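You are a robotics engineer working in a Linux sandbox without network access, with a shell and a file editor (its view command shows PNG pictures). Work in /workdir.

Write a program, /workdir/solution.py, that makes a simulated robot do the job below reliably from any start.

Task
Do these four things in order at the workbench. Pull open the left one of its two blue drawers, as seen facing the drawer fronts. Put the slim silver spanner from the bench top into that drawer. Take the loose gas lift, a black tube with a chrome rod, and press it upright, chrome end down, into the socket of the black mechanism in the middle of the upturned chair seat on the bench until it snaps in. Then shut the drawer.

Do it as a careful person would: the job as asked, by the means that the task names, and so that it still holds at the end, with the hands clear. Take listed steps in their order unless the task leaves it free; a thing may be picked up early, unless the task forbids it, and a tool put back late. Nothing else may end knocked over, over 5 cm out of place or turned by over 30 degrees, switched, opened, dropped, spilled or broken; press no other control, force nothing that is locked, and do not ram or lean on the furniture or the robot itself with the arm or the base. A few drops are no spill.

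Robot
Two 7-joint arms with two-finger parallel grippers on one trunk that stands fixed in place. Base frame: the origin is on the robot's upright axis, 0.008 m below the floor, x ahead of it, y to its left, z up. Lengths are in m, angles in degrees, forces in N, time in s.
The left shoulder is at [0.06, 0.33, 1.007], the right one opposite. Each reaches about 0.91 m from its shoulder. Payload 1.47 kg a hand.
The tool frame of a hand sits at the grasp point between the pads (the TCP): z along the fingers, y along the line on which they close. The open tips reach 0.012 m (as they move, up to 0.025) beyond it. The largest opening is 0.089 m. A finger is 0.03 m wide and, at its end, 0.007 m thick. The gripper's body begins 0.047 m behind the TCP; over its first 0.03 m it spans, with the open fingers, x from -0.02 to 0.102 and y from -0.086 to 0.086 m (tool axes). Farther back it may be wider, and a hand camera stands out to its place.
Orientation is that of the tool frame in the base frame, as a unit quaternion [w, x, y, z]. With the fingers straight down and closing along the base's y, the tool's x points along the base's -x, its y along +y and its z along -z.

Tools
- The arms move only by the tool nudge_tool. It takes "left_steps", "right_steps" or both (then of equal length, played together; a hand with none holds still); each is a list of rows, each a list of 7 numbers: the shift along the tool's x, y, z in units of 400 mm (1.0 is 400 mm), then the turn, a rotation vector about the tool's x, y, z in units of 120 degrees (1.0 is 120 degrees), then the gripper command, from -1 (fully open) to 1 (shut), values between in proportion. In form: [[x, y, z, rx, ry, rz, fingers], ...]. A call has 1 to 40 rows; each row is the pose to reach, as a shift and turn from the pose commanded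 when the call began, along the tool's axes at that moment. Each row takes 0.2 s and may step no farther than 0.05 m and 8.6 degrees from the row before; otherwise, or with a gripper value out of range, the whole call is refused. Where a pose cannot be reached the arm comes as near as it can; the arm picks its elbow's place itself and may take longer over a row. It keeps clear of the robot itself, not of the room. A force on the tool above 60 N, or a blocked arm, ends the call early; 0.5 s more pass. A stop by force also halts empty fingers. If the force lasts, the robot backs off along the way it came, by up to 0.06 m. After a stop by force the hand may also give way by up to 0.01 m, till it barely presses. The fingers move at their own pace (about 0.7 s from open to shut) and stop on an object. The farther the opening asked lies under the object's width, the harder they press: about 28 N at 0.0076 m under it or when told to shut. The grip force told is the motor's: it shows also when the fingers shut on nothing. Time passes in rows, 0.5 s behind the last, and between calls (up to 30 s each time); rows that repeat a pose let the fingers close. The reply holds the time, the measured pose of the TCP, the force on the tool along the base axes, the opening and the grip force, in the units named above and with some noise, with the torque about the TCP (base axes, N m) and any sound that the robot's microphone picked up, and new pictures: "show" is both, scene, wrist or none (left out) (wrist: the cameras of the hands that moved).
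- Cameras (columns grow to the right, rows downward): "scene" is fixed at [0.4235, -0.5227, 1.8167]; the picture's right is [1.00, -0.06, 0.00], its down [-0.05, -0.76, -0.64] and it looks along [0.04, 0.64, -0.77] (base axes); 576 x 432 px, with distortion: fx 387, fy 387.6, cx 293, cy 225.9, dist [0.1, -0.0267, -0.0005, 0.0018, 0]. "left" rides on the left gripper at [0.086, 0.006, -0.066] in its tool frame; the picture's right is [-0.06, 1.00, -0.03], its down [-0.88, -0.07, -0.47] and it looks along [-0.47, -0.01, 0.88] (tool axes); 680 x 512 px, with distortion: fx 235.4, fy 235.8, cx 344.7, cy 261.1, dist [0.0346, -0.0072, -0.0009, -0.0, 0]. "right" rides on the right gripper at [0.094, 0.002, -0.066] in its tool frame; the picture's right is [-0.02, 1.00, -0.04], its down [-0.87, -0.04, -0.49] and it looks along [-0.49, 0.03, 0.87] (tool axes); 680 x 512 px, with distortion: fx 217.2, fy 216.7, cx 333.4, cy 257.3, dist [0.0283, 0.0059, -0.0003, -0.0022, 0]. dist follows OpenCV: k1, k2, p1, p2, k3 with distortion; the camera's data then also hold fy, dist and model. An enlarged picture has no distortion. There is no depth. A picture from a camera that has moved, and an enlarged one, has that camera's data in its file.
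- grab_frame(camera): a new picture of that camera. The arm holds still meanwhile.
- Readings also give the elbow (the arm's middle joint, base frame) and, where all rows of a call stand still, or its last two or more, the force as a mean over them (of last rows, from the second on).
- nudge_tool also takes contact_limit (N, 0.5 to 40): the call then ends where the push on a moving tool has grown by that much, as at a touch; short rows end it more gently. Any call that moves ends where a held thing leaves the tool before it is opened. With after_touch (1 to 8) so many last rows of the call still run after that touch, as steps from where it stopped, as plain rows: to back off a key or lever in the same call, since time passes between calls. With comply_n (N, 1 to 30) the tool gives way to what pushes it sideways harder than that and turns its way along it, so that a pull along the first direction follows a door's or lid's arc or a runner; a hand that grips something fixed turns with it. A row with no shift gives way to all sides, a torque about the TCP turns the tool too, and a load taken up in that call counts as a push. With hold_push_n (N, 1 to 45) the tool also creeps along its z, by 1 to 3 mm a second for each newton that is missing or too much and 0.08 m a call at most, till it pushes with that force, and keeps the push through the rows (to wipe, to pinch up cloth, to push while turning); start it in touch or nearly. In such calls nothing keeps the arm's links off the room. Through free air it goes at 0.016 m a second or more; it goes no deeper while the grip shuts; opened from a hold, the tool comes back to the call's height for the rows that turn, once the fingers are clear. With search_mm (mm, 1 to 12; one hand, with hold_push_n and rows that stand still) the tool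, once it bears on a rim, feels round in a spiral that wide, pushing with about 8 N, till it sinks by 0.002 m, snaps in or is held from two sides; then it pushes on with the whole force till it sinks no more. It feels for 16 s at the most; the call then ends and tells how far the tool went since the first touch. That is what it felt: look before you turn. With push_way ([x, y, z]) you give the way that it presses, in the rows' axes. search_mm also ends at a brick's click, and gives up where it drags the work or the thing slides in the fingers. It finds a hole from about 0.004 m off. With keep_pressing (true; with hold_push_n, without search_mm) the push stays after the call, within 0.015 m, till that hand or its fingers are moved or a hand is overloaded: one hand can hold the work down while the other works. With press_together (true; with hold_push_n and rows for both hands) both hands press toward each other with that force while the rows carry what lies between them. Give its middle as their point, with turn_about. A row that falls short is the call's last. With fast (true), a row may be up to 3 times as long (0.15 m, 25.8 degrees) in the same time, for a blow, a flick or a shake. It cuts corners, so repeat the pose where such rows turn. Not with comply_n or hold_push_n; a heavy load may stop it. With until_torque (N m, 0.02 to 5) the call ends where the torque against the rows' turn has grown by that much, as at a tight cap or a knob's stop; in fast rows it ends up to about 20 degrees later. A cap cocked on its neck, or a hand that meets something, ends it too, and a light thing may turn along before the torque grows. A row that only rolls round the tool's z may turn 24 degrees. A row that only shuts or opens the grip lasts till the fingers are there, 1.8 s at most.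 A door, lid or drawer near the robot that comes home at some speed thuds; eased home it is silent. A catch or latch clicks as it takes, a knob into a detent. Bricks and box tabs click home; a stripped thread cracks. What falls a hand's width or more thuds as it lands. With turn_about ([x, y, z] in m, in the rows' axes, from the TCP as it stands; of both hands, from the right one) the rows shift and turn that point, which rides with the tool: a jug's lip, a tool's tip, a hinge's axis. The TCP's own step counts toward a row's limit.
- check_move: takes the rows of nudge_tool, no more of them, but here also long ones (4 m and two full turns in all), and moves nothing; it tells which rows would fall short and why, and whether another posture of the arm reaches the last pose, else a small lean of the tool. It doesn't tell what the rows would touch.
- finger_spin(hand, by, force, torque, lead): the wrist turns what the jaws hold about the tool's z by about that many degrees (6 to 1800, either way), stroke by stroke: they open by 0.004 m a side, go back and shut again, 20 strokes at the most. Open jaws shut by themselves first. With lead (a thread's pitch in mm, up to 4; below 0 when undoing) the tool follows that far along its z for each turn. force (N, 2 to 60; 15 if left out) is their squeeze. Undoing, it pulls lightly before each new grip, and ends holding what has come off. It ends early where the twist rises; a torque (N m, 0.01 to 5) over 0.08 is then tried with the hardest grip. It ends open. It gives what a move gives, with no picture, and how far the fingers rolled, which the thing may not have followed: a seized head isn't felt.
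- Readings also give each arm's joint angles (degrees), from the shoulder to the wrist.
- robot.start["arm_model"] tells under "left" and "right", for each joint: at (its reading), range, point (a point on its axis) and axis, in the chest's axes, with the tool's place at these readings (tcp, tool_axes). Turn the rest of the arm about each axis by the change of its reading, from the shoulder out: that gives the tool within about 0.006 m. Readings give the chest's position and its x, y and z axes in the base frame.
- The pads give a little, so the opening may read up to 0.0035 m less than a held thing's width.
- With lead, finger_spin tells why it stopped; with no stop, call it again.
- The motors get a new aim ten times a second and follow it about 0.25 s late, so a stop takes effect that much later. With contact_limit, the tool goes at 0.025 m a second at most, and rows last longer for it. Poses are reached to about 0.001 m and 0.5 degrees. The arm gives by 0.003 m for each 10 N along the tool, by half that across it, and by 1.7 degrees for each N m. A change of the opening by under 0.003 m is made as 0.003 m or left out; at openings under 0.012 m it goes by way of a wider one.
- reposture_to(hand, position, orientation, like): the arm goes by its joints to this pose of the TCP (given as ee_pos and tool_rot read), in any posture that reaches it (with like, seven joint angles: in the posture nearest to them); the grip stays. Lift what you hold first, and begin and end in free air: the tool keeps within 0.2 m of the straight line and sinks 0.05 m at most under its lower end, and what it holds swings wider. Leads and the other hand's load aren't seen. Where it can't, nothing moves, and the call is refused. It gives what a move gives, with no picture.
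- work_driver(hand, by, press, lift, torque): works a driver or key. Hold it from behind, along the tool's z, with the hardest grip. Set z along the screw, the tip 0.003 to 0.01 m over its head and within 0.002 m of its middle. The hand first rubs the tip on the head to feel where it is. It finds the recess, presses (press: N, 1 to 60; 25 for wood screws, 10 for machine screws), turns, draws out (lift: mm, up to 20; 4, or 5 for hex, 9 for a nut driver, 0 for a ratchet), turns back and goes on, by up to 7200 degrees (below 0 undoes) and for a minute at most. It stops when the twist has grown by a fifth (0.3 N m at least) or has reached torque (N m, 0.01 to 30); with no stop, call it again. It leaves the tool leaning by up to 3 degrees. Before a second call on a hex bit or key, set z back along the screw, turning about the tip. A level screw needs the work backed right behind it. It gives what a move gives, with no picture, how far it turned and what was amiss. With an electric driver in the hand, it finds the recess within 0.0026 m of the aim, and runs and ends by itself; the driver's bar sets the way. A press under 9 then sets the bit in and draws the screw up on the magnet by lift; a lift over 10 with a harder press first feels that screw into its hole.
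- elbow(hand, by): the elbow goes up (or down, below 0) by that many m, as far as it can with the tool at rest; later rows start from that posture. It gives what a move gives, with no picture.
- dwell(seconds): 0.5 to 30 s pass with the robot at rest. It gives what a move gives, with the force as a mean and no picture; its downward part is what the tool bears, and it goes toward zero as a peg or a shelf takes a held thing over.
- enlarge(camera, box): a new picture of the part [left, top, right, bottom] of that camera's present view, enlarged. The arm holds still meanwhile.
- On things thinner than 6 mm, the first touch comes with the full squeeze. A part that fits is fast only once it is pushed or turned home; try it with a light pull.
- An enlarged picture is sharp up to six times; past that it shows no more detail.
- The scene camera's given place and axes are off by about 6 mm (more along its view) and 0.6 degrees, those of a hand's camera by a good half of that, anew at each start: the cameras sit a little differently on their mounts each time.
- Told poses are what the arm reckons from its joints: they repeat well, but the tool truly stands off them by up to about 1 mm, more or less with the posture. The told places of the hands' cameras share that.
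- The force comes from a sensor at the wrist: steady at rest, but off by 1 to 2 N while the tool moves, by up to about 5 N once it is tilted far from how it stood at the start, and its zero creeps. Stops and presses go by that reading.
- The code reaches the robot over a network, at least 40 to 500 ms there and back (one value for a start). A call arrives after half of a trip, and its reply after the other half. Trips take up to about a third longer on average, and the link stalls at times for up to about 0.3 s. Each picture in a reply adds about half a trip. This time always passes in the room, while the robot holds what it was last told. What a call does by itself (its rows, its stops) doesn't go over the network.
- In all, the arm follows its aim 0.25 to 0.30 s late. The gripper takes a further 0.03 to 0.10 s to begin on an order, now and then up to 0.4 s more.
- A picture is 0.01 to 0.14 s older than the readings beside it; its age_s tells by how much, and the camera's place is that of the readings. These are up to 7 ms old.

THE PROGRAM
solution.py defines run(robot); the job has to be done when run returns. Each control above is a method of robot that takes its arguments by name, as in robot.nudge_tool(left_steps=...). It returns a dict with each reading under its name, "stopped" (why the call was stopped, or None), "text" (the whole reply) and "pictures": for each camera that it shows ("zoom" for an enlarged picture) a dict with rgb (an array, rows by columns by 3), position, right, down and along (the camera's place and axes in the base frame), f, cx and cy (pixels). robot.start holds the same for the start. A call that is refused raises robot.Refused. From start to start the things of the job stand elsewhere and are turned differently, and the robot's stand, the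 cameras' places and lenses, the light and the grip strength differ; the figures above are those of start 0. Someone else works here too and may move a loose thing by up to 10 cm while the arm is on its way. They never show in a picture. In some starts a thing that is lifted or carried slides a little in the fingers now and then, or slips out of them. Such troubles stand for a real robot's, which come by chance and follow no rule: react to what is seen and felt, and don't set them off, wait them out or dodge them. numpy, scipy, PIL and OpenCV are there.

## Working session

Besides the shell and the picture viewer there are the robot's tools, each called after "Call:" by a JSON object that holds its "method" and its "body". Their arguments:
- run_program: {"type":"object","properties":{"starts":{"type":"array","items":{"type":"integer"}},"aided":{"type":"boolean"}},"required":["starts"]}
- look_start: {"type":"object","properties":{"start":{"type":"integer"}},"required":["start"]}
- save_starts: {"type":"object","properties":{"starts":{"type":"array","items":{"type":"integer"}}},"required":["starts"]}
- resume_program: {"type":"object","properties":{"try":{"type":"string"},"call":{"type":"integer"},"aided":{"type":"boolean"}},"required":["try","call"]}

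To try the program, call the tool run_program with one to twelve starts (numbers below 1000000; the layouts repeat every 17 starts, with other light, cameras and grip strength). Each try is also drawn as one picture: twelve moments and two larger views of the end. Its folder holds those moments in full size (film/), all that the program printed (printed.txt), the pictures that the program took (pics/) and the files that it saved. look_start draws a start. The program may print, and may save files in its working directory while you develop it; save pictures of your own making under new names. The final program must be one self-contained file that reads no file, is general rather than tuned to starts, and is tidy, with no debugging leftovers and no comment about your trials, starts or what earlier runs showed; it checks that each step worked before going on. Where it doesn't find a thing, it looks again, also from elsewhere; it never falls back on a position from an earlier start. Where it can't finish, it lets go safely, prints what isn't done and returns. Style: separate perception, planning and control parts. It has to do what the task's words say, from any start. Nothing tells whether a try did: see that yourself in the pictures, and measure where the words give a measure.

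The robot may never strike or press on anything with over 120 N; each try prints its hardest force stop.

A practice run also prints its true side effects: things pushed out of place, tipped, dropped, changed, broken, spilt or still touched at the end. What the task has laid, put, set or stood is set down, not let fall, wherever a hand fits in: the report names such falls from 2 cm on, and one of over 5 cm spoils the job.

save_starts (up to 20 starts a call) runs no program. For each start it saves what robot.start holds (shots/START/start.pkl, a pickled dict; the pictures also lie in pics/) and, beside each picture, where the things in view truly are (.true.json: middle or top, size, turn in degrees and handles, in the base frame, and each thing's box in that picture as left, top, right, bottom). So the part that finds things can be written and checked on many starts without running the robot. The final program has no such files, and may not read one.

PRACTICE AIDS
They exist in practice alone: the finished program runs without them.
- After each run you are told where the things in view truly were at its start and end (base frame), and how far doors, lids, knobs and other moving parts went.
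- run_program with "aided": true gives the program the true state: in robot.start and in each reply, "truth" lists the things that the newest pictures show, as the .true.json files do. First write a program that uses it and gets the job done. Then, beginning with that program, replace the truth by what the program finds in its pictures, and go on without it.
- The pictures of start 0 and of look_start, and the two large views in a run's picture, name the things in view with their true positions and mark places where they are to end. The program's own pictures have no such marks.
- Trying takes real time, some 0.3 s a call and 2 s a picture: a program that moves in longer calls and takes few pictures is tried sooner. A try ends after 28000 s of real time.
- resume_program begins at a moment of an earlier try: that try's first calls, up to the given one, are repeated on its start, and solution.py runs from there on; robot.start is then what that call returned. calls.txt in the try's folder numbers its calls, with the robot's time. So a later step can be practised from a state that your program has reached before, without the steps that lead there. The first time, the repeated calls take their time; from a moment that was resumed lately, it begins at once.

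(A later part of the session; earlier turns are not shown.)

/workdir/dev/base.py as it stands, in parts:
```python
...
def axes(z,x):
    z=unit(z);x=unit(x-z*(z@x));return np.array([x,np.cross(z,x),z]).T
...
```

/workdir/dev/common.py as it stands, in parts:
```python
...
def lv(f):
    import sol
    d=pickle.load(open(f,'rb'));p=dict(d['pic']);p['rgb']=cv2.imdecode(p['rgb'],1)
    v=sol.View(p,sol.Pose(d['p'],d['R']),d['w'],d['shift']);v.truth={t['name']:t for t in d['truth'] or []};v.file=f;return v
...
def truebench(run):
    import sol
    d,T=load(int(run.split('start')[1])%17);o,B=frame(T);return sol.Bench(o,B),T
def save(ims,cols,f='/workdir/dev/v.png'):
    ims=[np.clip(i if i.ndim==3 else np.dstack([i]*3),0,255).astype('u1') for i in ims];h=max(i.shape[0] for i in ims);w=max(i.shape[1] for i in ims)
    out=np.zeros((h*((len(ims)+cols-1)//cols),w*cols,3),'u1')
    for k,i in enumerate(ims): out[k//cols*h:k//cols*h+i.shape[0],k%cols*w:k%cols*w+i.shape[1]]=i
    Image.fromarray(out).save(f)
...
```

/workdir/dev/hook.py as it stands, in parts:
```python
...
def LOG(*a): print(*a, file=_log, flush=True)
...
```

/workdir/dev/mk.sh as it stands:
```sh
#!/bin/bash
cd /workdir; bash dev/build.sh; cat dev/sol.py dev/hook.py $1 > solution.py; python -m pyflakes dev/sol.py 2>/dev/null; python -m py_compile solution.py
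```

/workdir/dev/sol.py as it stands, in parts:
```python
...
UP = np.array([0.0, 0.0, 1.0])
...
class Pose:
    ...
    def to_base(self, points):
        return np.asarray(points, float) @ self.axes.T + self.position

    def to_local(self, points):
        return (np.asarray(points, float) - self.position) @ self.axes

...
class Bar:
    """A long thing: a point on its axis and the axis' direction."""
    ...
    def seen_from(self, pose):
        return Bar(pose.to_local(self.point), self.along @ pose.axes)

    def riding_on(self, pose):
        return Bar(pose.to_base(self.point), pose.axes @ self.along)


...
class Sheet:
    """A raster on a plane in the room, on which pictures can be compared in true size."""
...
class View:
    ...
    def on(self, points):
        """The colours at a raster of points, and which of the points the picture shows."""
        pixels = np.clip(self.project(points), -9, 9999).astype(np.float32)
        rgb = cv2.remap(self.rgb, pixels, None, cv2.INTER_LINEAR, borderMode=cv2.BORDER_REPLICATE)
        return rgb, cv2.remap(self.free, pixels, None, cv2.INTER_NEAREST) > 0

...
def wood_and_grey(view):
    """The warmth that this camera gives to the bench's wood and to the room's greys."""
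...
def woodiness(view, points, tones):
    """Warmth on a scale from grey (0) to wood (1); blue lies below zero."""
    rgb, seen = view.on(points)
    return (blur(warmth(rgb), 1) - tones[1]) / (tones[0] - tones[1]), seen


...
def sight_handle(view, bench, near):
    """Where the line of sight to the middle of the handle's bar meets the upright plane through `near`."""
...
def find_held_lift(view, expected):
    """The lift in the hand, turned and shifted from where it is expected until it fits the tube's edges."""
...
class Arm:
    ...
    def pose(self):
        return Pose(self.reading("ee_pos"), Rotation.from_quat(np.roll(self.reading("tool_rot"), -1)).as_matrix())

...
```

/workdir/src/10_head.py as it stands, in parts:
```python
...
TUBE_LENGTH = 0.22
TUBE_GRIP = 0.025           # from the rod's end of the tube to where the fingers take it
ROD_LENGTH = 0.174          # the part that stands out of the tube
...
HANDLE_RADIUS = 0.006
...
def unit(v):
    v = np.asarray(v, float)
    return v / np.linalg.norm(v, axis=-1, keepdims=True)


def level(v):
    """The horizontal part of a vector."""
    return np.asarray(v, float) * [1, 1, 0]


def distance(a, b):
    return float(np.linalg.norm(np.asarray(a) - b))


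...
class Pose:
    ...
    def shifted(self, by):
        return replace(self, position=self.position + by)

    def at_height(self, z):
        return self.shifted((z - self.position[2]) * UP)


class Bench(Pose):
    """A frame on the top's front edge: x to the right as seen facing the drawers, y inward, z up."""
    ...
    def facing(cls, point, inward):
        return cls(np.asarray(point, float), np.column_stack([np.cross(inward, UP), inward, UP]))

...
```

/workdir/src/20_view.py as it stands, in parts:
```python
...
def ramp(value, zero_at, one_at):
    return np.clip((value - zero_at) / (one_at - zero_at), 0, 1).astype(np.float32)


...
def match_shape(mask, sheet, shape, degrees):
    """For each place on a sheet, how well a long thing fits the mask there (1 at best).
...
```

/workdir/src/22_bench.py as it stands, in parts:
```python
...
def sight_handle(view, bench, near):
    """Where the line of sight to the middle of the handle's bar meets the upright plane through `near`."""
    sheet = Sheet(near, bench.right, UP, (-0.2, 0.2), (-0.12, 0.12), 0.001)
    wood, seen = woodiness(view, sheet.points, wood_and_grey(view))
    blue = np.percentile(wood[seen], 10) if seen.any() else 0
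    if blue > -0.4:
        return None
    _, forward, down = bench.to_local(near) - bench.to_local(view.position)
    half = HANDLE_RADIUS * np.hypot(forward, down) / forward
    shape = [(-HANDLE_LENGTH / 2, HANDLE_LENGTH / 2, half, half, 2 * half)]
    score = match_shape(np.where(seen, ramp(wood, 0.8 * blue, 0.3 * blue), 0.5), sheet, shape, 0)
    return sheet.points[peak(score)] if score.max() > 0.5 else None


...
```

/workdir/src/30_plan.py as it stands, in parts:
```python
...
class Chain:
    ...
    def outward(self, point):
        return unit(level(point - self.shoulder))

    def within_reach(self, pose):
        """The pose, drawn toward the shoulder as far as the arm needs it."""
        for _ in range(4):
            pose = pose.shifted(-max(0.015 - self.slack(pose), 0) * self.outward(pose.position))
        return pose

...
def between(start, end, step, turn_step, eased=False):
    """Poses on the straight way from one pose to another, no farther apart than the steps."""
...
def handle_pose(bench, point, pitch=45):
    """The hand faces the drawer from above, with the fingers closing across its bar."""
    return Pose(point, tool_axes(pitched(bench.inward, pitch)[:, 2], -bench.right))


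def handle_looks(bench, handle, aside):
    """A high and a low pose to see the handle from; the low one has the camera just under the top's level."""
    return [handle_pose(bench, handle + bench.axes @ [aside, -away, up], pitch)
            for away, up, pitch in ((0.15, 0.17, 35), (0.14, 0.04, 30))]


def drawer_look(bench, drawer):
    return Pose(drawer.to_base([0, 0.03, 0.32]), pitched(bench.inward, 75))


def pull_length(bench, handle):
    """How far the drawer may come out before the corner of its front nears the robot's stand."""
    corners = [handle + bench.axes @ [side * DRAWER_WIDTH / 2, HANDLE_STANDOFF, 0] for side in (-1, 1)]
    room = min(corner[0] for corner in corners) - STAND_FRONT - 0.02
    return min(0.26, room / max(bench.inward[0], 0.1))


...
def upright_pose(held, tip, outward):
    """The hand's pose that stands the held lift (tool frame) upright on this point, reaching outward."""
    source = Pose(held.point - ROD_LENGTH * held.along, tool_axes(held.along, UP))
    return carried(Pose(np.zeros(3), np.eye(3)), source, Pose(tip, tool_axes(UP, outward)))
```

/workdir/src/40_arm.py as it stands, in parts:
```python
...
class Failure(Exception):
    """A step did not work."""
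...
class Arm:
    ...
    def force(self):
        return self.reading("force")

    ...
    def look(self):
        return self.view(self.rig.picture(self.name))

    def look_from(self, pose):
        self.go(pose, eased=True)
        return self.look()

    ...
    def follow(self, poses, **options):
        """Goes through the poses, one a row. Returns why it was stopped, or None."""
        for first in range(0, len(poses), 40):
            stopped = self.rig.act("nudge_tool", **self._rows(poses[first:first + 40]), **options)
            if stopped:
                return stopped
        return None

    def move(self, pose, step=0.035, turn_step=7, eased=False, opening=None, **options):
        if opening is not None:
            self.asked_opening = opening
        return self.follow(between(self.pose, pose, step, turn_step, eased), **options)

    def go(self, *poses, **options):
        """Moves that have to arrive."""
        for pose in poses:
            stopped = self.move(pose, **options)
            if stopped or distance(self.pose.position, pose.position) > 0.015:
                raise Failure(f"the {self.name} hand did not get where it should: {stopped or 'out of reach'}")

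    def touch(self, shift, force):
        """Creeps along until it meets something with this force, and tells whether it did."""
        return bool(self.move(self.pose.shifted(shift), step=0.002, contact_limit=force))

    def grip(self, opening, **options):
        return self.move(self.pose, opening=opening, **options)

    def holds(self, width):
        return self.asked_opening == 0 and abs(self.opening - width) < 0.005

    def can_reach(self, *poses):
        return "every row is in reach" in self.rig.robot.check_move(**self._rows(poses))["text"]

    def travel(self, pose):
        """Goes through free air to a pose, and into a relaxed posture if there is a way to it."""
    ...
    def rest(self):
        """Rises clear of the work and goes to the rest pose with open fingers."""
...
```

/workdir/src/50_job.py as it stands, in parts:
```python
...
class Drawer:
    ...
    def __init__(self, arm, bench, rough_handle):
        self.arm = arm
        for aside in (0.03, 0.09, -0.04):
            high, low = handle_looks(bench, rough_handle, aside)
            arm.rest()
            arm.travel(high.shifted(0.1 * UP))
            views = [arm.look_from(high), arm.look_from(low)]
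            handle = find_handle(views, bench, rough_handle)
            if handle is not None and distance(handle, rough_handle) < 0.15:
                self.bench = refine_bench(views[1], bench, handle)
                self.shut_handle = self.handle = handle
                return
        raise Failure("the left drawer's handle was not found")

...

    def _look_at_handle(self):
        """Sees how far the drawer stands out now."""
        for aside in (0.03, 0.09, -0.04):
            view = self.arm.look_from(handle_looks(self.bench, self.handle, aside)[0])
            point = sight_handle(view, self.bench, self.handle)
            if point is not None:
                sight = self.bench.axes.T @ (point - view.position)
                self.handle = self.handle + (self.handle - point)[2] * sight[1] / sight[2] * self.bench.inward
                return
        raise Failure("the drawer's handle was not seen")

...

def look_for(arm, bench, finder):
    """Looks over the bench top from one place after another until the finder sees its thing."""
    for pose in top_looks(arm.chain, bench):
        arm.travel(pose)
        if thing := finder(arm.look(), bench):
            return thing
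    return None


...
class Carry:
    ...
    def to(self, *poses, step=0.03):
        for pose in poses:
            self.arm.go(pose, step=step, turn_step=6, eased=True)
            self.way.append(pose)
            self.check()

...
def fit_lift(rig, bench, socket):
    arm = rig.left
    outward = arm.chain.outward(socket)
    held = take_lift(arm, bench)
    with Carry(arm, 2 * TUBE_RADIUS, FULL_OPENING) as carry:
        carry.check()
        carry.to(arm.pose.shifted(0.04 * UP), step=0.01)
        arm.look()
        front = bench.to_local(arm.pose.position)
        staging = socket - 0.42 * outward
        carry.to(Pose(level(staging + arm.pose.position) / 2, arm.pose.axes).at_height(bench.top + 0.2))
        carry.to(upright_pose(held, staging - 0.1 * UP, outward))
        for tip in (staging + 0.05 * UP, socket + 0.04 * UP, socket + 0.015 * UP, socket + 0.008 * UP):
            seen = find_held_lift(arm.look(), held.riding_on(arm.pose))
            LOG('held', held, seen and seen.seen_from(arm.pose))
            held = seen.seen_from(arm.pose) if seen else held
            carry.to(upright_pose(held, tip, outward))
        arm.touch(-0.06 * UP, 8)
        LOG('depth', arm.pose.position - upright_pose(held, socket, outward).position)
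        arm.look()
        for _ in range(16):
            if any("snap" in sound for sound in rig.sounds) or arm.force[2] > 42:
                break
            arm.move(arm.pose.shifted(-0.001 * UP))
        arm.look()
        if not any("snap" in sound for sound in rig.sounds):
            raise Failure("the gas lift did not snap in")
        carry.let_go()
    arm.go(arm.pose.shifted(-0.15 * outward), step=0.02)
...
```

Call:
{"method": "run_program", "body": {"starts": [0,12], "aided": true}}

```text
start 0: the program crashed; ended at 41 s after 21 calls; force stops 0; side effects: none; picture: runs/010_start0/film.png
truly, at the start (base frame, m): tool drawer middle [0.726, 0.134, 0.632], slid to 0.0 (shut 0.0, open 0.36); spanner middle [0.68, 0.037, 0.762], turned 25.0 degrees; tilt mechanism middle [0.864, 0.588, 0.992], turned -52.0 degrees
truly, at the end (base frame, m): tool drawer middle [0.726, 0.134, 0.632], slid to 0.0 (shut 0.0, open 0.36); spanner middle [0.68, 0.037, 0.762], turned 25.0 degrees; tilt mechanism middle [0.864, 0.588, 0.992], turned -52.0 degrees; left-hand loop armrest middle [0.624, 0.5, 0.883], turned -52.0 degrees; gas lift tube of the bench seat middle [0.746, 0.122, 0.783], slid to -0.0 (shut -0.1, open 0.0); gas lift middle [0.631, 0.267, 0.783], turned 38.0 degrees
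truly, parts that move: tool drawer slides from 0 (shut) to 360 (open) mm: 0 at the start, 0 to 0 on the way, 0 at the end; gas lift tube of the bench seat slides from -100 (shut) to 0 (open) mm: -0 at the start, -0 to -0 on the way, -0 at the end
Traceback (most recent call last):
  File "solution.py", line 1250, in run
    drawer = Drawer(rig.right, bench, handle)
  File "solution.py", line 982, in __init__
    raise Failure("the left drawer's handle was not found")
<run_path>.Failure: the left drawer's handle was not found

start 12: the program crashed; ended at 247 s after 109 calls; force stops 0; side effects: bench mech lift tube is still touched; picture: runs/010_start12/film.png
truly, at the start (base frame, m): tool drawer middle [0.755, 0.095, 0.624], slid to 0.0 (shut 0.0, open 0.36); spanner middle [0.717, -0.019, 0.753], turned 46.0 degrees; tilt mechanism middle [0.889, 0.55, 0.984], turned -51.0 degrees
truly, at the end (base frame, m): tool drawer middle [0.554, -0.067, 0.624], slid to 0.2585 (shut 0.0, open 0.36); spanner middle [0.567, -0.163, 0.599], turned 139.0 degrees; inside of the tool drawer top [0.581, -0.045, 0.596], turned 39.0 degrees; tilt mechanism middle [0.889, 0.55, 0.984], turned -51.0 degrees; gas lift tube of the bench seat middle [0.669, 0.213, 0.928], slid to -0.0 (shut -0.1, open 0.0); gas lift middle [0.55, 0.354, 0.919], turned 40.0 degrees; left-hand loop armrest middle [0.649, 0.46, 0.875], turned -51.0 degrees; tape measure middle [0.554, 0.162, 0.63], turned 94.0 degrees; chair seat middle [0.883, 0.558, 0.922], turned -51.0 degrees; tension knob of the bench seat middle [0.935, 0.493, 1.058], turned to 360.0 degrees (shut 0.0, open 1440.0); screwdriver middle [0.952, 0.205, 0.761], turned 19.0 degrees; short screw middle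 [0.948, 0.062, 0.758], turned -56.0 degrees; flat screwdriver middle [0.497, 0.005, 0.612], turned 113.0 degrees
truly, parts that move: tool drawer slides from 0 (shut) to 360 (open) mm: 0 at the start, 0 to 258.5 on the way, 258.5 at the end; gas lift tube of the bench seat slides from -100 (shut) to 0 (open) mm: -0 at the start, -0 to -0 on the way, -0 at the end; tension knob of the bench seat turns from 0 (shut) to 1440 (open) degrees: 360 at the start, 360 to 360 on the way, 360 at the end; height lever of the bench seat turns from 0 (shut) to 7 (open) degrees: -0 at the start, -0 to -0 on the way, -0 at the end; driver bit turns from 0 (shut) to 360 (open) degrees: -0 at the start, -0 to -0 on the way, -0 at the end
Traceback (most recent call last):
  File "solution.py", line 1237, in fit_lift
    raise Failure("the gas lift did not snap in")
<run_path>.Failure: the gas lift did not snap in

During handling of the above exception, another exception occurred:

Traceback (most recent call last):
  File "solution.py", line 1258, in run
    fit_lift(rig, drawer.bench, socket)
    ~~~~~~~~^^^^^^^^^^^^^^^^^^^^^^^^^^^
  File "solution.py", line 1215, in fit_lift
    with Carry(arm, 2 * TUBE_RADIUS, FULL_OPENING) as carry:
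         ~~~~~^^^^^^^^^^^^^^^^^^^^^^^^^^^^^^^^^^^^
  File "solution.py", line 1093, in __exit__
    self.arm.touch(self.way[0].position - 0.01 * UP - self.arm.pose.position, 5)
    ~~~~~~~~~~~~~~^^^^^^^^^^^^^^^^^^^^^^^^^^^^^^^^^^^^^^^^^^^^^^^^^^^^^^^^^^^^^^
  File "solution.py", line 910, in touch
    return bool(self.move(self.pose.shifted(shift), step=0.002, contact_limit=force))
                ~~~~~~~~~^^^^^^^^^^^^^^^^^^^^^^^^^^^^^^^^^^^^^^^^^^^^^^^^^^^^^^^^^^^
  File "solution.py", line 899, in move
    return self.follow(between(self.pose, pose, step, turn_step, eased), **options)
           ~~~~~~~~~~~^^^^^^^^^^^^^^^^^^^^^^^^^^^^^^^^^^^^^^^^^^^^^^^^^^^^^^^^^^^^^
  File "solution.py", line 891, in follow
    stopped = self.rig.act("nudge_tool", **self._rows(poses[first:first + 40]), **options)
  File "solution.py", line 1278, in _act2
    try: r = _act(self, tool, **kw)
             ~~~~^^^^^^^^^^^^^^^^^^
  File "solution.py", line 817, in act
    self.readings = getattr(self.robot, tool)(**arguments)
                    ~~~~~~~~~~~~~~~~~~~~~~~~~^^^^^^^^^^^^^
Refused: row 1 steps farther than a row can; nothing moved
```

```bash
cd /workdir; cat > dev/lg.sh <<'E'
#!/bin/bash
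sed 's/  */ /g; s/\[ /[/g; s/ \]/]/g; s/, /,/g; s/array//g; s/stopped in row/row/; s/<[a-z_<]* / /; s/the commanded pose.*//' $1/log.txt | grep -v '^ view' | cut -c1-${2:-230}
E
bash dev/lg.sh runs/010_start12
```

```text
5.5 travel r rep [0.4339,-0.3962,1.1671] F [-0.3,-0.2,0.5] T [0.04,-0.02,0.02] w 0.0888 q [-8,-33,-1,120,-1,73,1] 
9.3 travel l rep [0.4337,0.3964,1.1674] F [-0.2,-0.5,1.0] T [0.06,0.01,0.02] w 0.0888 q [-8,-33,-2,121,-1,72,1] 
12.7 travel r rep [0.5111,-0.1708,0.911] F [-1.4,0.2,1.5] T [-0.12,0.03,-0.13] w 0.0888 q [-9,8,6,152,-56,-41,-70] 
14.8 go r nud [0.5101,-0.1698,0.8115] F [-1.4,0.5,1.4] T [-0.14,0.02,-0.12] w 0.0888 q [-4,30,4,152,-38,-55,-94] 
17.3 go r nud [0.5181,-0.1652,0.6803] F [-1.6,0.1,1.7] T [-0.14,0.07,-0.13] w 0.0888 q [-1,64,4,134,-32,-72,-105] 
EST handle [0.5937321598585698,-0.03861182462431556,0.6397500669942844] 0.7465000000000003
19.9 go r nud [0.5626,-0.0664,0.6833] F [-1.0,0.4,1.3] T [-0.11,0.01,-0.1] w 0.0339 q [12,52,9,128,-15,-42,-100] 
23.6 _holding_handle r nud [0.5903,-0.0409,0.6439] F [-1.3,0.4,1.1] T [-0.11,-0.05,-0.13] w 0.0339 q [15,62,9,116,-14,-40,-100] 
25.0 grip r nud [0.5907,-0.0404,0.6448] F [0.5,2.2,3.2] T [0.03,0.06,-0.46] w 0.0115 q [14,62,9,116,-14,-40,-99] 
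33.0 open r nud [0.3896,-0.2026,0.6452] F [-0.5,9.8,1.7] T [-0.3,-0.35,-0.12] w 0.0115 q [6,64,-3,153,-26,-78,-108] 
35.6 grip r nud [0.3895,-0.2027,0.6452] F [-1.3,0.2,1.1] T [-0.08,-0.04,-0.1] w 0.0344 q [6,64,-3,154,-26,-79,-108] 
37.8 _holding_handle r nud [0.364,-0.2279,0.679] F [-1.2,0.1,0.9] T [-0.05,-0.03,-0.07] w 0.0344 q [34,69,-27,159,-27,-95,-83] 
41.0 rest r nud [0.3632,-0.2285,0.9466] F [-1.2,0.2,0.9] T [-0.08,-0.05,-0.1] w 0.0344 q [104,44,-132,165,-94,-72,-32] 
42.6 grip r nud [0.3635,-0.2285,0.9466] F [-1.2,0.0,1.1] T [-0.06,-0.02,-0.08] w 0.0888 q [104,43,-132,165,-94,-72,-33] 
47.1 travel r rep [0.4343,-0.3963,1.167] F [-0.7,-0.4,0.2] T [0.06,-0.08,0.02] w 0.0888 q [-7,-33,-2,120,-1,72,1] 
EST inward [0.778370329690209,0.6278054076367574,0.0] 0.2583603104193831
50.3 travel l rep [0.4637,-0.1435,0.9156] F [-0.5,-0.2,0.4] T [0.01,-0.06,0.0] w 0.0888 q [56,33,-2,81,-15,68,99] 
53.9 travel l rep [0.6029,0.1145,1.0469] F [0.2,-0.8,1.0] T [0.13,0.09,0.04] w 0.0888 q [21,2,0,110,0,42,0] 
62.0 travel l rep [0.4336,0.3959,1.1673] F [-0.2,-0.7,0.7] T [0.07,0.02,0.03] w 0.0888 q [-8,-33,-2,121,-1,72,1] 
64.6 travel r rep [0.6706,-0.0432,1.0267] F [-0.3,0.0,0.2] T [-0.01,-0.05,0.01] w 0.0888 q [20,43,10,47,-5,86,-19] 
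67.3 go r nud [0.7156,-0.0204,0.8428] F [-0.4,0.3,0.5] T [-0.04,-0.06,0.0] w 0.0888 q [21,59,9,48,-6,68,-19] 
75.4 go r nud [0.7094,-0.0282,0.8276] F [0.0,0.1,0.1] T [-0.02,-0.02,0.01] w 0.036 q [20,57,9,56,-6,63,-18] 
78.0 go r nud [0.7111,-0.0282,0.7844] F [-0.3,-0.1,0.3] T [0.01,-0.03,0.0] w 0.036 q [20,61,8,56,-6,59,-18] 
80.3 touch r nud [0.7106,-0.0284,0.775] F [-0.3,-0.1,0.7] T [0.0,-0.01,0.01] w 0.036 q [20,61,8,56,-6,58,-18] row 7 (right hand): the force on the tool changed by as much as was asked; 
81.3 go r nud [0.7107,-0.0282,0.7762] F [-0.4,-0.1,0.1] T [0.02,-0.06,0.0] w 0.036 q [20,61,8,56,-6,58,-18] 
83.1 grip r nud [0.7107,-0.0282,0.7762] F [-0.3,0.0,0.3] T [-0.03,-0.02,0.01] w 0.0144 q [20,61,8,56,-6,58,-18] 
84.8 go r nud [0.6968,-0.0424,0.7792] F [-0.3,0.1,-0.5] T [-0.01,-0.04,0.01] w 0.0144 q [19,55,8,66,-6,54,-18] 
86.4 go r nud [0.6961,-0.0423,0.7986] F [-0.5,0.3,-0.7] T [-0.05,-0.06,0.0] w 0.0144 q [19,54,9,66,-6,56,-18] 
89.4 go r nud [0.5776,-0.1699,0.7986] F [-0.2,0.2,-0.4] T [-0.03,-0.01,0.0] w 0.0144 q [7,25,10,116,-3,36,-26] 
95.0 go r nud [0.577,-0.1704,0.7987] F [0.0,0.3,-0.8] T [-0.06,-0.01,0.01] w 0.0144 q [-10,31,29,108,-14,47,-114] 
102.6 stow_spanner r nud [0.5764,-0.1704,0.6532] F [0.0,0.1,-0.5] T [-0.02,-0.02,0.0] w 0.0144 q [-4,50,21,105,-22,33,-109] 
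107.3 touch r nud [0.5764,-0.1699,0.6221] F [-0.1,0.2,0.6] T [-0.05,-0.05,0.02] w 0.0144 q [-3,54,19,103,-24,30,-109] row 19 (right hand): the force on the tool changed by as much as was asked; 
108.3 stow_spanner r nud [0.5753,-0.1701,0.6226] F [0.1,0.1,-0.8] T [-0.02,-0.01,0.01] w 0.0144 q [-3,54,19,103,-24,30,-108] 
109.7 grip r nud [0.5758,-0.1698,0.6229] F [0.0,0.2,0.1] T [-0.02,-0.01,0.0] w 0.0285 q [-3,54,19,103,-24,30,-108] 
113.2 rest r nud [0.5752,-0.1706,0.9468] F [0.0,0.3,-0.3] T [-0.05,0.0,0.0] w 0.0285 q [-14,19,34,99,-7,68,-117] 
114.7 grip r nud [0.5754,-0.1702,0.947] F [-0.2,0.4,0.1] T [-0.05,-0.03,0.01] w 0.0888 q [-14,19,34,99,-7,68,-117] 
118.1 travel r rep [0.4338,-0.3958,1.1673] F [-1.2,0.1,0.5] T [0.0,-0.14,0.01] w 0.0888 q [-8,-33,-1,121,-1,72,1] 
121.0 travel l rep [0.4643,-0.1439,0.9158] F [-0.5,-0.3,0.5] T [0.03,-0.06,-0.01] w 0.0888 q [57,33,-3,80,-15,68,99] 
EST top 0.7488444276447715
124.2 travel l rep [0.5569,0.2768,1.2988] F [-0.9,-1.5,2.1] T [0.08,0.17,0.16] w 0.0888 q [-5,-26,12,113,-16,41,26] 
128.1 travel l rep [0.4504,0.6429,1.2989] F [-1.4,-1.4,1.7] T [0.03,0.07,0.1] w 0.0888 q [-20,-27,-18,114,8,39,-20] 
134.8 go l nud [0.7193,0.5151,1.1175] F [-1.7,-2.1,2.3] T [-0.01,0.25,0.22] w 0.0888 q [124,-21,-126,115,31,-30,-41] 
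137.8 go l nud [0.8356,0.5459,1.1471] F [-1.9,-2.1,2.7] T [-0.06,0.31,0.24] w 0.0888 q [150,-39,-147,78,40,-22,-57] 
143.0 go l nud [0.5753,0.4735,1.2668] F [-1.8,-1.8,2.5] T [-0.03,0.27,0.19] w 0.0888 q [60,-28,-44,112,95,-39,-108] 
EST socket [0.8844276437322669,0.5577294415926114,1.0182826089953356]
146.7 travel l rep [0.6028,0.1144,1.0491] F [0.2,-0.4,0.6] T [0.07,0.06,0.02] w 0.0888 q [23,2,-2,110,0,43,0] 
152.5 travel l rep [0.688,0.1599,1.029] F [0.1,-0.2,-0.2] T [0.03,-0.01,0.01] w 0.0888 q [14,41,4,48,-2,91,-35] 
154.9 go l nud [0.7216,0.1501,0.8662] F [-0.1,-0.1,0.2] T [0.02,-0.03,0.01] w 0.0888 q [13,51,3,58,-3,71,-34] 
159.8 go l nud [0.7173,0.1475,0.8248] F [-0.2,0.0,-0.1] T [0.01,-0.03,0.01] w 0.0888 q [14,52,3,63,-3,65,-33] 
162.7 go l nud [0.718,0.1481,0.7751] F [-0.3,-0.3,0.2] T [0.04,-0.04,0.0] w 0.0888 q [13,56,3,65,-3,59,-33] 
165.2 grip l nud [0.7186,0.1484,0.776] F [-0.2,-0.2,0.1] T [0.04,-0.01,0.01] w 0.0499 q [13,56,3,65,-3,60,-33] 
167.9 go l nud [0.7186,0.1485,0.8149] F [-0.3,-0.3,-9.5] T [-0.04,-0.13,-0.01] w 0.0496 q [13,53,4,63,-3,64,-33] 
172.5 go l nud [0.5988,0.297,0.9486] F [-0.1,-0.3,-9.4] T [-0.04,-0.09,0.0] w 0.0496 q [2,14,2,102,0,64,-46] 
178.8 go l nud [0.4773,0.4446,1.1176] F [-2.2,-2.8,-6.9] T [-0.11,0.38,0.32] w 0.0496 q [42,-30,-45,169,17,-64,-30] 
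held Bar(point=([-0.0252,0. ,0.002]),along=([1. ,0. ,0.0062])) Bar(point=([-0.0252,0.0002,0.0097]),along=([0.9983,0.0045,-0.0575]))
182.2 go l nud [0.471,0.4445,1.2681] F [-2.1,-2.3,-6.6] T [-0.1,0.4,0.25] w 0.0496 q [15,-43,-6,147,66,-28,-66] 
held Bar(point=([-0.0252,0.0002,0.0097]),along=([0.9983,0.0045,-0.0575])) Bar(point=([-0.0254,0.0002,0.0066]),along=([0.9995,0.0033,-0.0312]))
189.4 go l nud [0.8787,0.5578,1.2564] F [-1.8,-2.7,-6.7] T [-0.1,0.42,0.31] w 0.0496 q [-24,49,8,46,-46,-4,40] 
held Bar(point=([-0.0254,0.0002,0.0066]),along=([0.9995,0.0033,-0.0312])) Bar(point=([-0.0254,0.0004,0.0067]),along=([0.9995,0.0036,-0.0318]))
191.6 go l nud [0.878,0.5569,1.2331] F [-2.8,-2.7,-6.6] T [-0.12,0.43,0.27] w 0.0496 q [-18,48,-8,50,-46,-10,52] 
held Bar(point=([-0.0254,0.0004,0.0067]),along=([0.9995,0.0036,-0.0318])) Bar(point=([-0.0254,0.0004,0.0068]),along=([0.9995,0.0028,-0.0309]))
193.5 go l nud [0.879,0.557,1.2256] F [-1.9,-2.5,-6.6] T [-0.1,0.42,0.31] w 0.0496 q [-18,49,-8,50,-46,-11,52] 
200.3 touch l nud [0.8776,0.5563,1.179] F [-1.8,-1.8,-0.3] T [0.05,0.3,0.28] w 0.0496 q [-6,52,-32,58,-33,-22,56] row 30 (left hand): the force on the tool changed by as much as was asked; 
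depth [-0.0009 -0.0003 -0.0389]
202.1 fit_lift l nud [0.878,0.5564,1.179] F [-2.2,-1.7,0.0] T [0.08,0.48,0.3] w 0.0496 q [-6,52,-31,58,-33,-21,56] 
203.1 fit_lift l nud [0.878,0.556,1.1789] F [-2.5,-1.6,2.4] T [0.08,0.46,0.29] w 0.0496 q [-6,52,-32,58,-33,-21,56] 
204.1 fit_lift l nud [0.8776,0.5559,1.1789] F [-2.4,-1.6,5.6] T [0.08,0.44,0.28] w 0.0496 q [-6,52,-32,58,-33,-22,56] 
205.2 fit_lift l nud [0.8777,0.5559,1.1789] F [-2.3,-1.6,5.5] T [0.08,0.43,0.28] w 0.0496 q [-6,52,-32,58,-33,-22,56] 
206.3 fit_lift l nud [0.8775,0.5556,1.1789] F [-2.1,-1.6,6.5] T [0.09,0.43,0.31] w 0.0496 q [-6,52,-32,58,-32,-22,56] 
207.3 fit_lift l nud [0.8773,0.5553,1.1789] F [-2.4,-1.4,8.1] T [0.1,0.44,0.28] w 0.0496 q [-6,52,-33,58,-32,-22,56] 
208.4 fit_lift l nud [0.8773,0.5553,1.1789] F [-2.5,-1.4,8.1] T [0.11,0.45,0.29] w 0.0496 q [-6,52,-33,58,-32,-22,56] 
209.4 fit_lift l nud [0.8773,0.5552,1.1788] F [-2.7,-1.4,9.0] T [0.12,0.47,0.3] w 0.0496 q [-6,52,-33,58,-32,-22,56] 
210.5 fit_lift l nud [0.8771,0.5551,1.1788] F [-2.7,-1.3,9.9] T [0.13,0.49,0.3] w 0.0496 q [-5,52,-33,58,-32,-22,56] 
211.6 fit_lift l nud [0.8768,0.5549,1.1788] F [-2.7,-1.2,10.6] T [0.17,0.45,0.31] w 0.0496 q [-5,52,-34,59,-31,-22,56] 
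212.7 fit_lift l nud [0.8763,0.555,1.1788] F [-2.4,-1.4,11.6] T [0.13,0.42,0.31] w 0.0496 q [-5,52,-34,59,-31,-23,56] 
213.8 fit_lift l nud [0.8766,0.5547,1.1788] F [-3.0,-1.3,12.4] T [0.17,0.48,0.3] w 0.0496 q [-5,52,-34,59,-31,-23,55] 
214.8 fit_lift l nud [0.8758,0.5547,1.1786] F [-2.6,-1.3,13.3] T [0.15,0.41,0.3] w 0.0496 q [-5,52,-35,59,-30,-23,55] 
215.9 fit_lift l nud [0.8759,0.5544,1.1786] F [-2.8,-1.0,14.2] T [0.19,0.46,0.3] w 0.0496 q [-4,52,-35,59,-30,-23,55] 
217.0 fit_lift l nud [0.8756,0.5546,1.1786] F [-2.8,-1.4,14.9] T [0.14,0.46,0.32] w 0.0496 q [-4,52,-35,59,-30,-23,55] 
218.0 fit_lift l nud [0.8757,0.5545,1.1785] F [-3.2,-1.4,16.3] T [0.13,0.54,0.32] w 0.0496 q [-5,52,-35,59,-30,-23,55] 
220.2 __exit__ l nud [0.8821,0.5599,1.2064] F [-2.5,-1.9,-6.8] T [-0.08,0.38,0.22] w 0.0496 q [-16,50,-11,51,-45,-12,53] 
221.7 __exit__ l nud [0.8781,0.5558,1.2346] F [-2.3,-2.7,-6.7] T [-0.11,0.4,0.3] w 0.0496 q [-19,48,-5,50,-46,-9,49] 
223.1 __exit__ l nud [0.8795,0.5561,1.2576] F [-2.3,-2.7,-6.6] T [-0.12,0.43,0.32] w 0.0496 q [-23,49,6,46,-46,-4,41] 
231.3 __exit__ l nud [0.4707,0.4438,1.2676] F [-2.1,-2.6,-6.7] T [-0.1,0.41,0.29] w 0.0496 q [114,45,-164,144,-71,-41,78] 
234.5 __exit__ l nud [0.4766,0.4464,1.1173] F [-2.2,-2.4,-6.6] T [-0.12,0.42,0.27] w 0.0496 q [95,38,-128,168,-23,-66,41] 
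242.8 __exit__ l nud [0.6002,0.2971,0.9474] F [-0.4,-0.2,-9.6] T [-0.06,-0.11,-0.01] w 0.0496 q [20,63,-65,42,-126,-95,114] 
244.4 __exit__ l nud [0.6104,0.2844,0.9352] F [-0.3,-0.1,-9.1] T [-0.06,-0.1,0.0] w 0.0496 q [13,67,-52,26,-133,-96,123] 
246.6 touch l nud [0.6138,0.2782,0.9279] F [-0.1,-0.1,-9.3] T [-0.06,-0.09,-0.01] w 0.0496 q [14,68,-56,27,-129,-95,122] 
REFUSED touch nudge_tool row 1 steps farther than a row can; nothing moved
```

```bash
cd /workdir/dev; cat > t12.py <<'E'
from common import *
from sol import *
r='/workdir/runs/010_start0';b,T=truebench(r)
vs=[lv(f) for f in sorted(glob.glob(r+'/v*.pkl'))]
ims=[]
for v in vs[2:4]:
    sh=Sheet(b.to_base([0,0,-.11]),b.right,-UP,(-.2,.2),(-.12,.12),.001)
    w,seen=woodiness(v,sh.points,wood_and_grey(v));print(wood_and_grey(v),np.percentile(w[seen],10),sight_handle(v,b,b.to_base([0,0,-.11])))
    ims+=[cv2.resize(v.rgb,(400,300)),v.on(sh.points)[0],(w+2)*80*seen]
save(ims,3)
r='/workdir/runs/010_start12'
for f in sorted(glob.glob(r+'/v*_l_*lift*.pkl')):
    v=lv(f);t=v.truth
    if abs(v.hand.axes[2,2])>.5 and 'take' in f and 'look_' in f: continue
    s=find_held_lift(v,Bar(np.array([-.025,0,.002]),np.array([1.,0,0])).riding_on(v.hand))
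    if s is None or 'gas lift tube of the bench seat' not in t: print(f,s,list(t));continue
    c=np.array(t['gas lift tube of the bench seat']['centre']);h=s.seen_from(v.hand)
    print(f[-25:],h.along,'tube c est',h.point+.11*h.along,'true',v.hand.to_local(c),'rod c est',h.point-.075*h.along,v.hand.to_local(t['gas lift']['centre']) if 'gas lift' in t else '')
E
python t12.py
```

```text
(np.float32(0.18840559), np.float32(-0.041742742)) -1.0926166 None
(np.float32(0.26129028), np.float32(-0.03498649)) -0.86273366 [0.5636 0.0042 0.646 ]
_l_take_lift-fit_lift.pkl [ 0.9997  0.0248 -0.0005] tube c est [ 0.085  -0.0005  0.0048] true [ 0.0857 -0.002   0.0016] rod c est [-0.1    -0.0051  0.0049] [-0.0983 -0.006   0.0005]
/workdir/runs/010_start12/v022_l_take_lift-fit_lift.pkl None ['tool drawer', 'spanner', 'inside of the tool drawer', 'tilt mechanism', 'gas lift tube of the bench seat', 'gas lift', 'short screw', 'adjustable spanner', 'long screw', 'parts tray', 'screwdriver', 'left-hand loop armrest']
art12/v023_l_fit_lift.pkl [ 0.9995  0.0072 -0.0296] tube c est [0.0849 0.0013 0.0024] true [ 0.0858  0.0001 -0.001 ] rod c est [-0.1    -0.0001  0.0078] [-0.0995 -0.001   0.0048]
art12/v024_l_fit_lift.pkl [ 0.9988  0.0011 -0.0482] tube c est [0.0849 0.0008 0.0032] true [ 0.0864 -0.0008  0.0001] rod c est [-0.0999  0.0005  0.0121] [-0.0986 -0.0017  0.0051]
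art12/v025_l_fit_lift.pkl [ 0.9995  0.0044 -0.0312] tube c est [0.0849 0.0005 0.0031] true [ 0.086  -0.0007  0.0001] rod c est [-0.1    -0.0003  0.0089] [-0.099  -0.0012  0.0052]
art12/v026_l_fit_lift.pkl [ 0.9995  0.0039 -0.0315] tube c est [0.0849 0.0008 0.0032] true [ 0.0867 -0.0001  0.0001] rod c est [-0.1     0.0001  0.009 ] [-0.0982 -0.0007  0.0064]
art12/v027_l_fit_lift.pkl [ 0.9995  0.0028 -0.031 ] tube c est [0.0849 0.0007 0.0034] true [ 0.086  -0.0001  0.0006] rod c est [-0.1     0.0002  0.0091] [-0.098  -0.0004  0.0061]
art12/v028_l_fit_lift.pkl [ 0.9993  0.0031 -0.0379] tube c est [0.0849 0.001  0.0029] true [ 0.087  -0.0004  0.0005] rod c est [-0.0999  0.0004  0.0099] [-0.0978 -0.0011  0.0073]
art12/v029_l_fit_lift.pkl [ 0.9992  0.0037 -0.0397] tube c est [0.0849 0.001  0.0027] true [ 0.0865 -0.0001  0.0001] rod c est [-0.0999  0.0003  0.01  ] [-0.0974 -0.0011  0.0072]
```

View /workdir/dev/v.png

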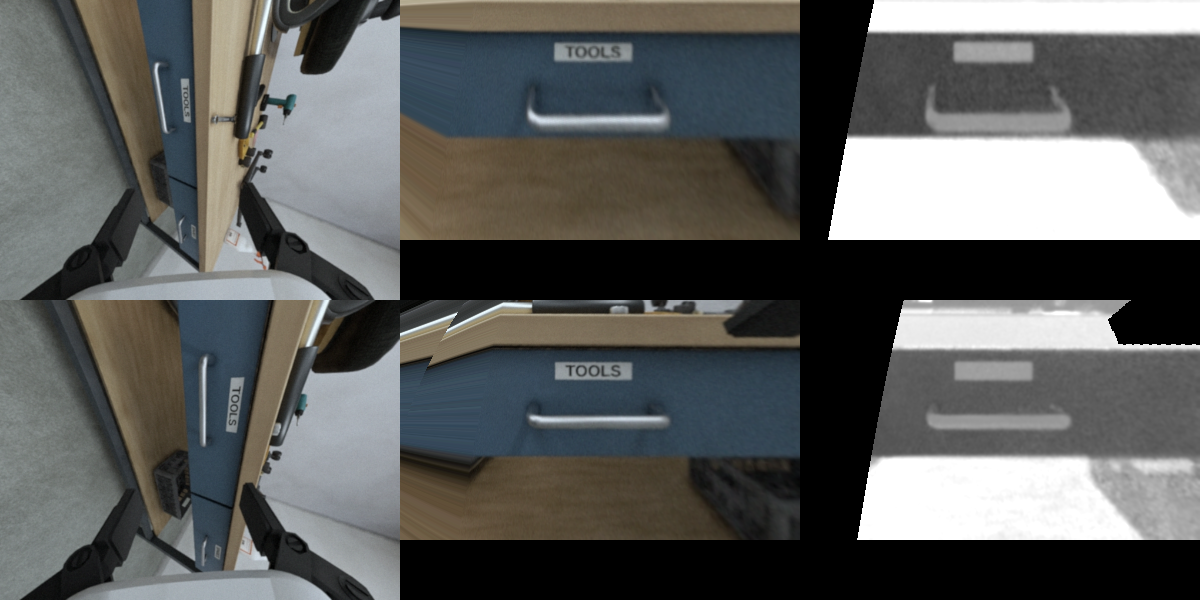

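```bash
cd /workdir && python - <<'E'
s=open('src/22_bench.py').read()
s=s.replace('''    score = match_shape(np.where(seen, ramp(wood, 0.8 * blue, 0.3 * blue), 0.5), sheet, shape, 0)
''','''    grey = ramp(wood, 0.8 * blue, 0.3 * blue) * ramp(wood, 0.8, 0.4)
    score = match_shape(np.where(seen, grey, 0.5), sheet, shape, 0)
''')
open('src/22_bench.py','w').write(s)
s=open('src/30_plan.py').read()
s=s.replace('((0.15, 0.17, 35), (0.14, 0.04, 30))','((0.14, 0.15, 35), (0.14, 0.03, 30))')
s=s.replace('''def drawer_look(''','''def handle_entry(bench, handle):
    """A pose in free air over the drawer, from which the hand comes down to the handle."""
    return handle_pose(bench, handle - 0.12 * bench.inward + 0.27 * UP, 35)


def drawer_look(''')
open('src/30_plan.py','w').write(s)
s=open('src/10_head.py').read()
s=s.replace('TUBE_GRIP = 0.025 ','TUBE_GRIP = 0.022 ')
open('src/10_head.py','w').write(s)
s=open('src/40_arm.py').read()
s=s.replace('''        for first in range(0, len(poses), 40):
''','''        for first in range(0, len(poses), 40):
            if first and distance(self.pose.position, poses[first - 1].position) > 0.012:
                return "the arm fell short"
''')
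s=s.replace('''    def touch(self, shift, force):
        """Creeps along until it meets something with this force, and tells whether it did."""
        return bool(self.move(self.pose.shifted(shift), step=0.002, contact_limit=force))''','''    def touch(self, shift, force):
        """Creeps along until the push has grown by this force, and tells whether it did."""
        return bool(self.move(self.pose.shifted(shift), step=0.0021, contact_limit=force))''')
open('src/40_arm.py','w').write(s)

s=open('src/50_job.py').read()
s=s.replace('''            arm.rest()
            arm.travel(high.shifted(0.1 * UP))
''','')
s=s.replace('''        self.arm = arm
        for aside in (0.03, 0.09, -0.04):''','''        self.arm = arm
        arm.travel(handle_entry(bench, rough_handle))
        for aside in (0.0, 0.08, -0.08):''')
a=s.index('    def _look_at_handle');b=s.index('def look_for')
s=s[:a]+'''    def _before_handle(self, away):
        pose = handle_pose(self.bench, self.handle)
        return pose.shifted(-away * pose.axes[:, 2])

    def _look_at_handle(self):
        """Sees how far the drawer stands out now."""
        for away, aside in ((0.06, 0), (0.08, -0.04), (0.08, 0.04)):
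            view = self.arm.look_from(self._before_handle(away).shifted(aside * self.bench.right))
            point = sight_handle(view, self.bench, self.handle)
            if point is not None:
                _, forward, up = (point - view.position) @ self.bench.axes
                LOG('   handle seen off by', (self.handle - point)[2] * forward / up)
                self.handle = self.handle + (self.handle - point)[2] * forward / up * self.bench.inward
                return
        raise Failure("the drawer's handle was not seen")

    @contextmanager
    def _holding_handle(self):
        """Takes the handle, and afterwards lets go, sees where the drawer stands and moves away."""
        arm, entry = self.arm, handle_entry(self.bench, self.shut_handle)
        if distance(arm.pose.position, self.handle) > 0.2:
            arm.travel(entry)
            arm.go(self._before_handle(0.06).shifted(0.1 * UP), eased=True)
        arm.grip(self.GRIP_OPENING)
        self._look_at_handle()
        try:
            arm.go(self._before_handle(0.05))
            arm.move(self._before_handle(0.006), step=0.004, contact_limit=6)
            arm.grip(0, comply_n=3)
            if not arm.holds(2 * HANDLE_RADIUS):
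                raise Failure("the fingers missed the drawer's handle")
            taken_at = arm.pose.position
            yield
            self.handle = self.handle + level(arm.pose.position - taken_at)
        finally:
            arm.grip(self.GRIP_OPENING)
            arm.move(arm.pose.shifted(-0.04 * arm.pose.axes[:, 2]), step=0.02)
        self._look_at_handle()
        arm.go(arm.pose.shifted(0.1 * UP), entry)

    def open(self):
        arm, inward = self.arm, self.bench.inward
        with self._holding_handle():
            start = arm.pose
            length = pull_length(self.bench, self.shut_handle) - self.gap
            while length > 0 and not arm.can_reach(*between(start, start.shifted(-length * inward), 0.03, 9)):
                length -= 0.01
            arm.move(start.shifted(-length * inward), step=0.012, eased=True, comply_n=5)
            run = level(start.position - arm.pose.position)
        if self.gap < 0.17:
            raise Failure("the drawer did not come out far enough")
        if np.linalg.norm(run) > 0.1:
            self.bench = Bench.facing(self.bench.position, unit(run))
        arm.rest()

    def shut(self):
        arm, inward = self.arm, self.bench.inward
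        with self._holding_handle():
            if self.gap > 0.02:
                arm.move(arm.pose.shifted((self.gap - 0.015) * inward), step=0.012, eased=True, comply_n=5)
            for _ in range(4):
                if arm.touch(0.05 * inward, 12):
                    break
        if self.gap > 0.008:
            raise Failure("the drawer did not go home")
        arm.rest()


'''+s[b:]
a=s.index("        front = bench.to_local(arm.pose.position)");b=s.index("            seen = find_held")
s=s[:a]+'''        raised = arm.chain.within_reach(arm.pose.at_height(bench.top + 0.2))
        carry.to(raised)
        staging = raised.at_height(socket[2] + 0.05).position
        carry.to(upright_pose(held, staging, arm.chain.outward(staging)))
        for tip in (socket - 0.17 * outward + 0.05 * UP, socket + 0.04 * UP, socket + 0.015 * UP, socket + 0.008 * UP):
'''+s[b:]
a=s.index("        for _ in range(16):");b=s.index('''        arm.look()
        if not any("snap"''')
s=s[:a]+'''        for _ in range(9):
            if any("snap" in sound for sound in rig.sounds) or arm.force[2] > 42:
                break
            arm.touch(-0.03 * UP, 6)
'''+s[b:]
open('src/50_job.py','w').write(s)
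E
bash dev/mk.sh
```

```text
(no output)
```

Call:
{"method": "run_program", "body": {"starts": [0,2,11], "aided": true}}

```text
start 0: the program crashed; ended at 25 s after 15 calls; force stops 0; side effects: none; picture: runs/011_start0/film.png
truly, at the start (base frame, m): tool drawer middle [0.726, 0.134, 0.632], slid to 0.0 (shut 0.0, open 0.36); spanner middle [0.68, 0.037, 0.762], turned 25.0 degrees; tilt mechanism middle [0.864, 0.588, 0.992], turned -52.0 degrees
truly, at the end (base frame, m): tool drawer middle [0.726, 0.134, 0.632], slid to 0.0 (shut 0.0, open 0.36); spanner middle [0.68, 0.037, 0.762], turned 25.0 degrees; tilt mechanism middle [0.864, 0.588, 0.992], turned -52.0 degrees; left-hand loop armrest middle [0.624, 0.5, 0.883], turned -52.0 degrees; gas lift tube of the bench seat middle [0.746, 0.122, 0.783], slid to -0.0 (shut -0.1, open 0.0); gas lift middle [0.631, 0.267, 0.783], turned 38.0 degrees
truly, parts that move: tool drawer slides from 0 (shut) to 360 (open) mm: 0 at the start, 0 to 0 on the way, 0 at the end; gas lift tube of the bench seat slides from -100 (shut) to 0 (open) mm: -0 at the start, -0 to -0 on the way, -0 at the end
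Traceback (most recent call last):
  File "solution.py", line 1261, in run
    drawer = Drawer(rig.right, bench, handle)
  File "solution.py", line 989, in __init__
    raise Failure("the left drawer's handle was not found")
<run_path>.Failure: the left drawer's handle was not found

start 2: the program crashed; ended at 38 s after 23 calls; force stops 0; side effects: none; picture: runs/011_start2/film.png
truly, at the start (base frame, m): tool drawer middle [0.733, 0.205, 0.624], slid to 0.0 (shut 0.0, open 0.36); spanner middle [0.695, 0.084, 0.753], turned 43.0 degrees; tilt mechanism middle [0.857, 0.663, 0.984], turned -50.0 degrees
truly, at the end (base frame, m): tool drawer middle [0.533, 0.037, 0.624], slid to 0.2609 (shut 0.0, open 0.36); spanner middle [0.695, 0.084, 0.753], turned 43.0 degrees; inside of the tool drawer top [0.56, 0.06, 0.595], turned 40.0 degrees; tilt mechanism middle [0.857, 0.663, 0.984], turned -50.0 degrees; hex key middle [0.582, -0.125, 0.598], turned 62.0 degrees; pliers middle [0.369, 0.117, 0.603], turned 161.0 degrees; flat screwdriver middle [0.466, 0.153, 0.61], turned 155.0 degrees; left-hand loop armrest middle [0.619, 0.568, 0.875], turned -50.0 degrees; gas lift middle [0.629, 0.322, 0.774], turned 40.0 degrees
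truly, parts that move: tool drawer slides from 0 (shut) to 360 (open) mm: 0 at the start, 0 to 260.9 on the way, 260.9 at the end; gas lift tube of the bench seat slides from -100 (shut) to 0 (open) mm: -0 at the start, -0 to -0 on the way, -0 at the end
Traceback (most recent call last):
  File "solution.py", line 1263, in run
    drawer.open()
    ~~~~~~~~~~~^^
  File "solution.py", line 1042, in open
    with self._holding_handle():
         ~~~~~~~~~~~~~~~~~~~~^^
  File "solution.py", line 1037, in _holding_handle
    self._look_at_handle()
    ~~~~~~~~~~~~~~~~~~~~^^
  File "solution.py", line 1014, in _look_at_handle
    raise Failure("the drawer's handle was not seen")
<run_path>.Failure: the drawer's handle was not seen

start 11: the program crashed; ended at 39 s after 20 calls; force stops 0; side effects: none; picture: runs/011_start11/film.png
truly, at the start (base frame, m): tool drawer middle [0.648, 0.284, 0.625], slid to 0.0 (shut 0.0, open 0.36); spanner middle [0.607, 0.181, 0.755], turned 47.0 degrees; tilt mechanism middle [0.769, 0.743, 0.985], turned -49.0 degrees; left-hand loop armrest middle [0.532, 0.646, 0.876], turned -49.0 degrees; long screw middle [0.472, 0.769, 0.961], turned -27.0 degrees; short screw middle [0.639, 0.77, 0.959], turned -165.0 degrees; gas lift middle [0.545, 0.411, 0.775], turned 41.0 degrees
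truly, at the end (base frame, m): tool drawer middle [0.486, 0.145, 0.625], slid to 0.2138 (shut 0.0, open 0.36); spanner middle [0.607, 0.181, 0.755], turned 47.0 degrees; inside of the tool drawer top [0.513, 0.168, 0.597], turned 41.0 degrees; tilt mechanism middle [0.769, 0.743, 0.985], turned -49.0 degrees; pliers middle [0.377, 0.135, 0.604], turned 120.0 degrees; hex key middle [0.514, 0.072, 0.599], turned -107.0 degrees; flat screwdriver middle [0.423, 0.214, 0.612], turned 137.0 degrees; left-hand loop armrest middle [0.532, 0.646, 0.876], turned -49.0 degrees; tape measure middle [0.521, 0.314, 0.632], turned 78.0 degrees; gas lift middle [0.545, 0.411, 0.775], turned 41.0 degrees; long screw middle [0.472, 0.769, 0.961], turned -27.0 degrees
truly, parts that move: tool drawer slides from 0 (shut) to 360 (open) mm: 0 at the start, 0 to 213.8 on the way, 213.8 at the end; gas lift tube of the bench seat slides from -100 (shut) to 0 (open) mm: -0 at the start, -0 to -0 on the way, -0 at the end
Traceback (most recent call last):
  File "solution.py", line 1263, in run
    drawer.open()
    ~~~~~~~~~~~^^
  File "solution.py", line 1042, in open
    with self._holding_handle():
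         ~~~~~~~~~~~~~~~~~~~~^^
  File "solution.py", line 1037, in _holding_handle
    self._look_at_handle()
    ~~~~~~~~~~~~~~~~~~~~^^
  File "solution.py", line 1007, in _look_at_handle
    view = self.arm.look_from(self._before_handle(away).shifted(aside * self.bench.right))
  File "solution.py", line 880, in look_from
    self.go(pose, eased=True)
    ~~~~~~~^^^^^^^^^^^^^^^^^^
  File "solution.py", line 914, in go
    raise Failure(f"the {self.name} hand did not get where it should: {stopped or 'out of reach'}")
<run_path>.Failure: the right hand did not get where it should: out of reach
```

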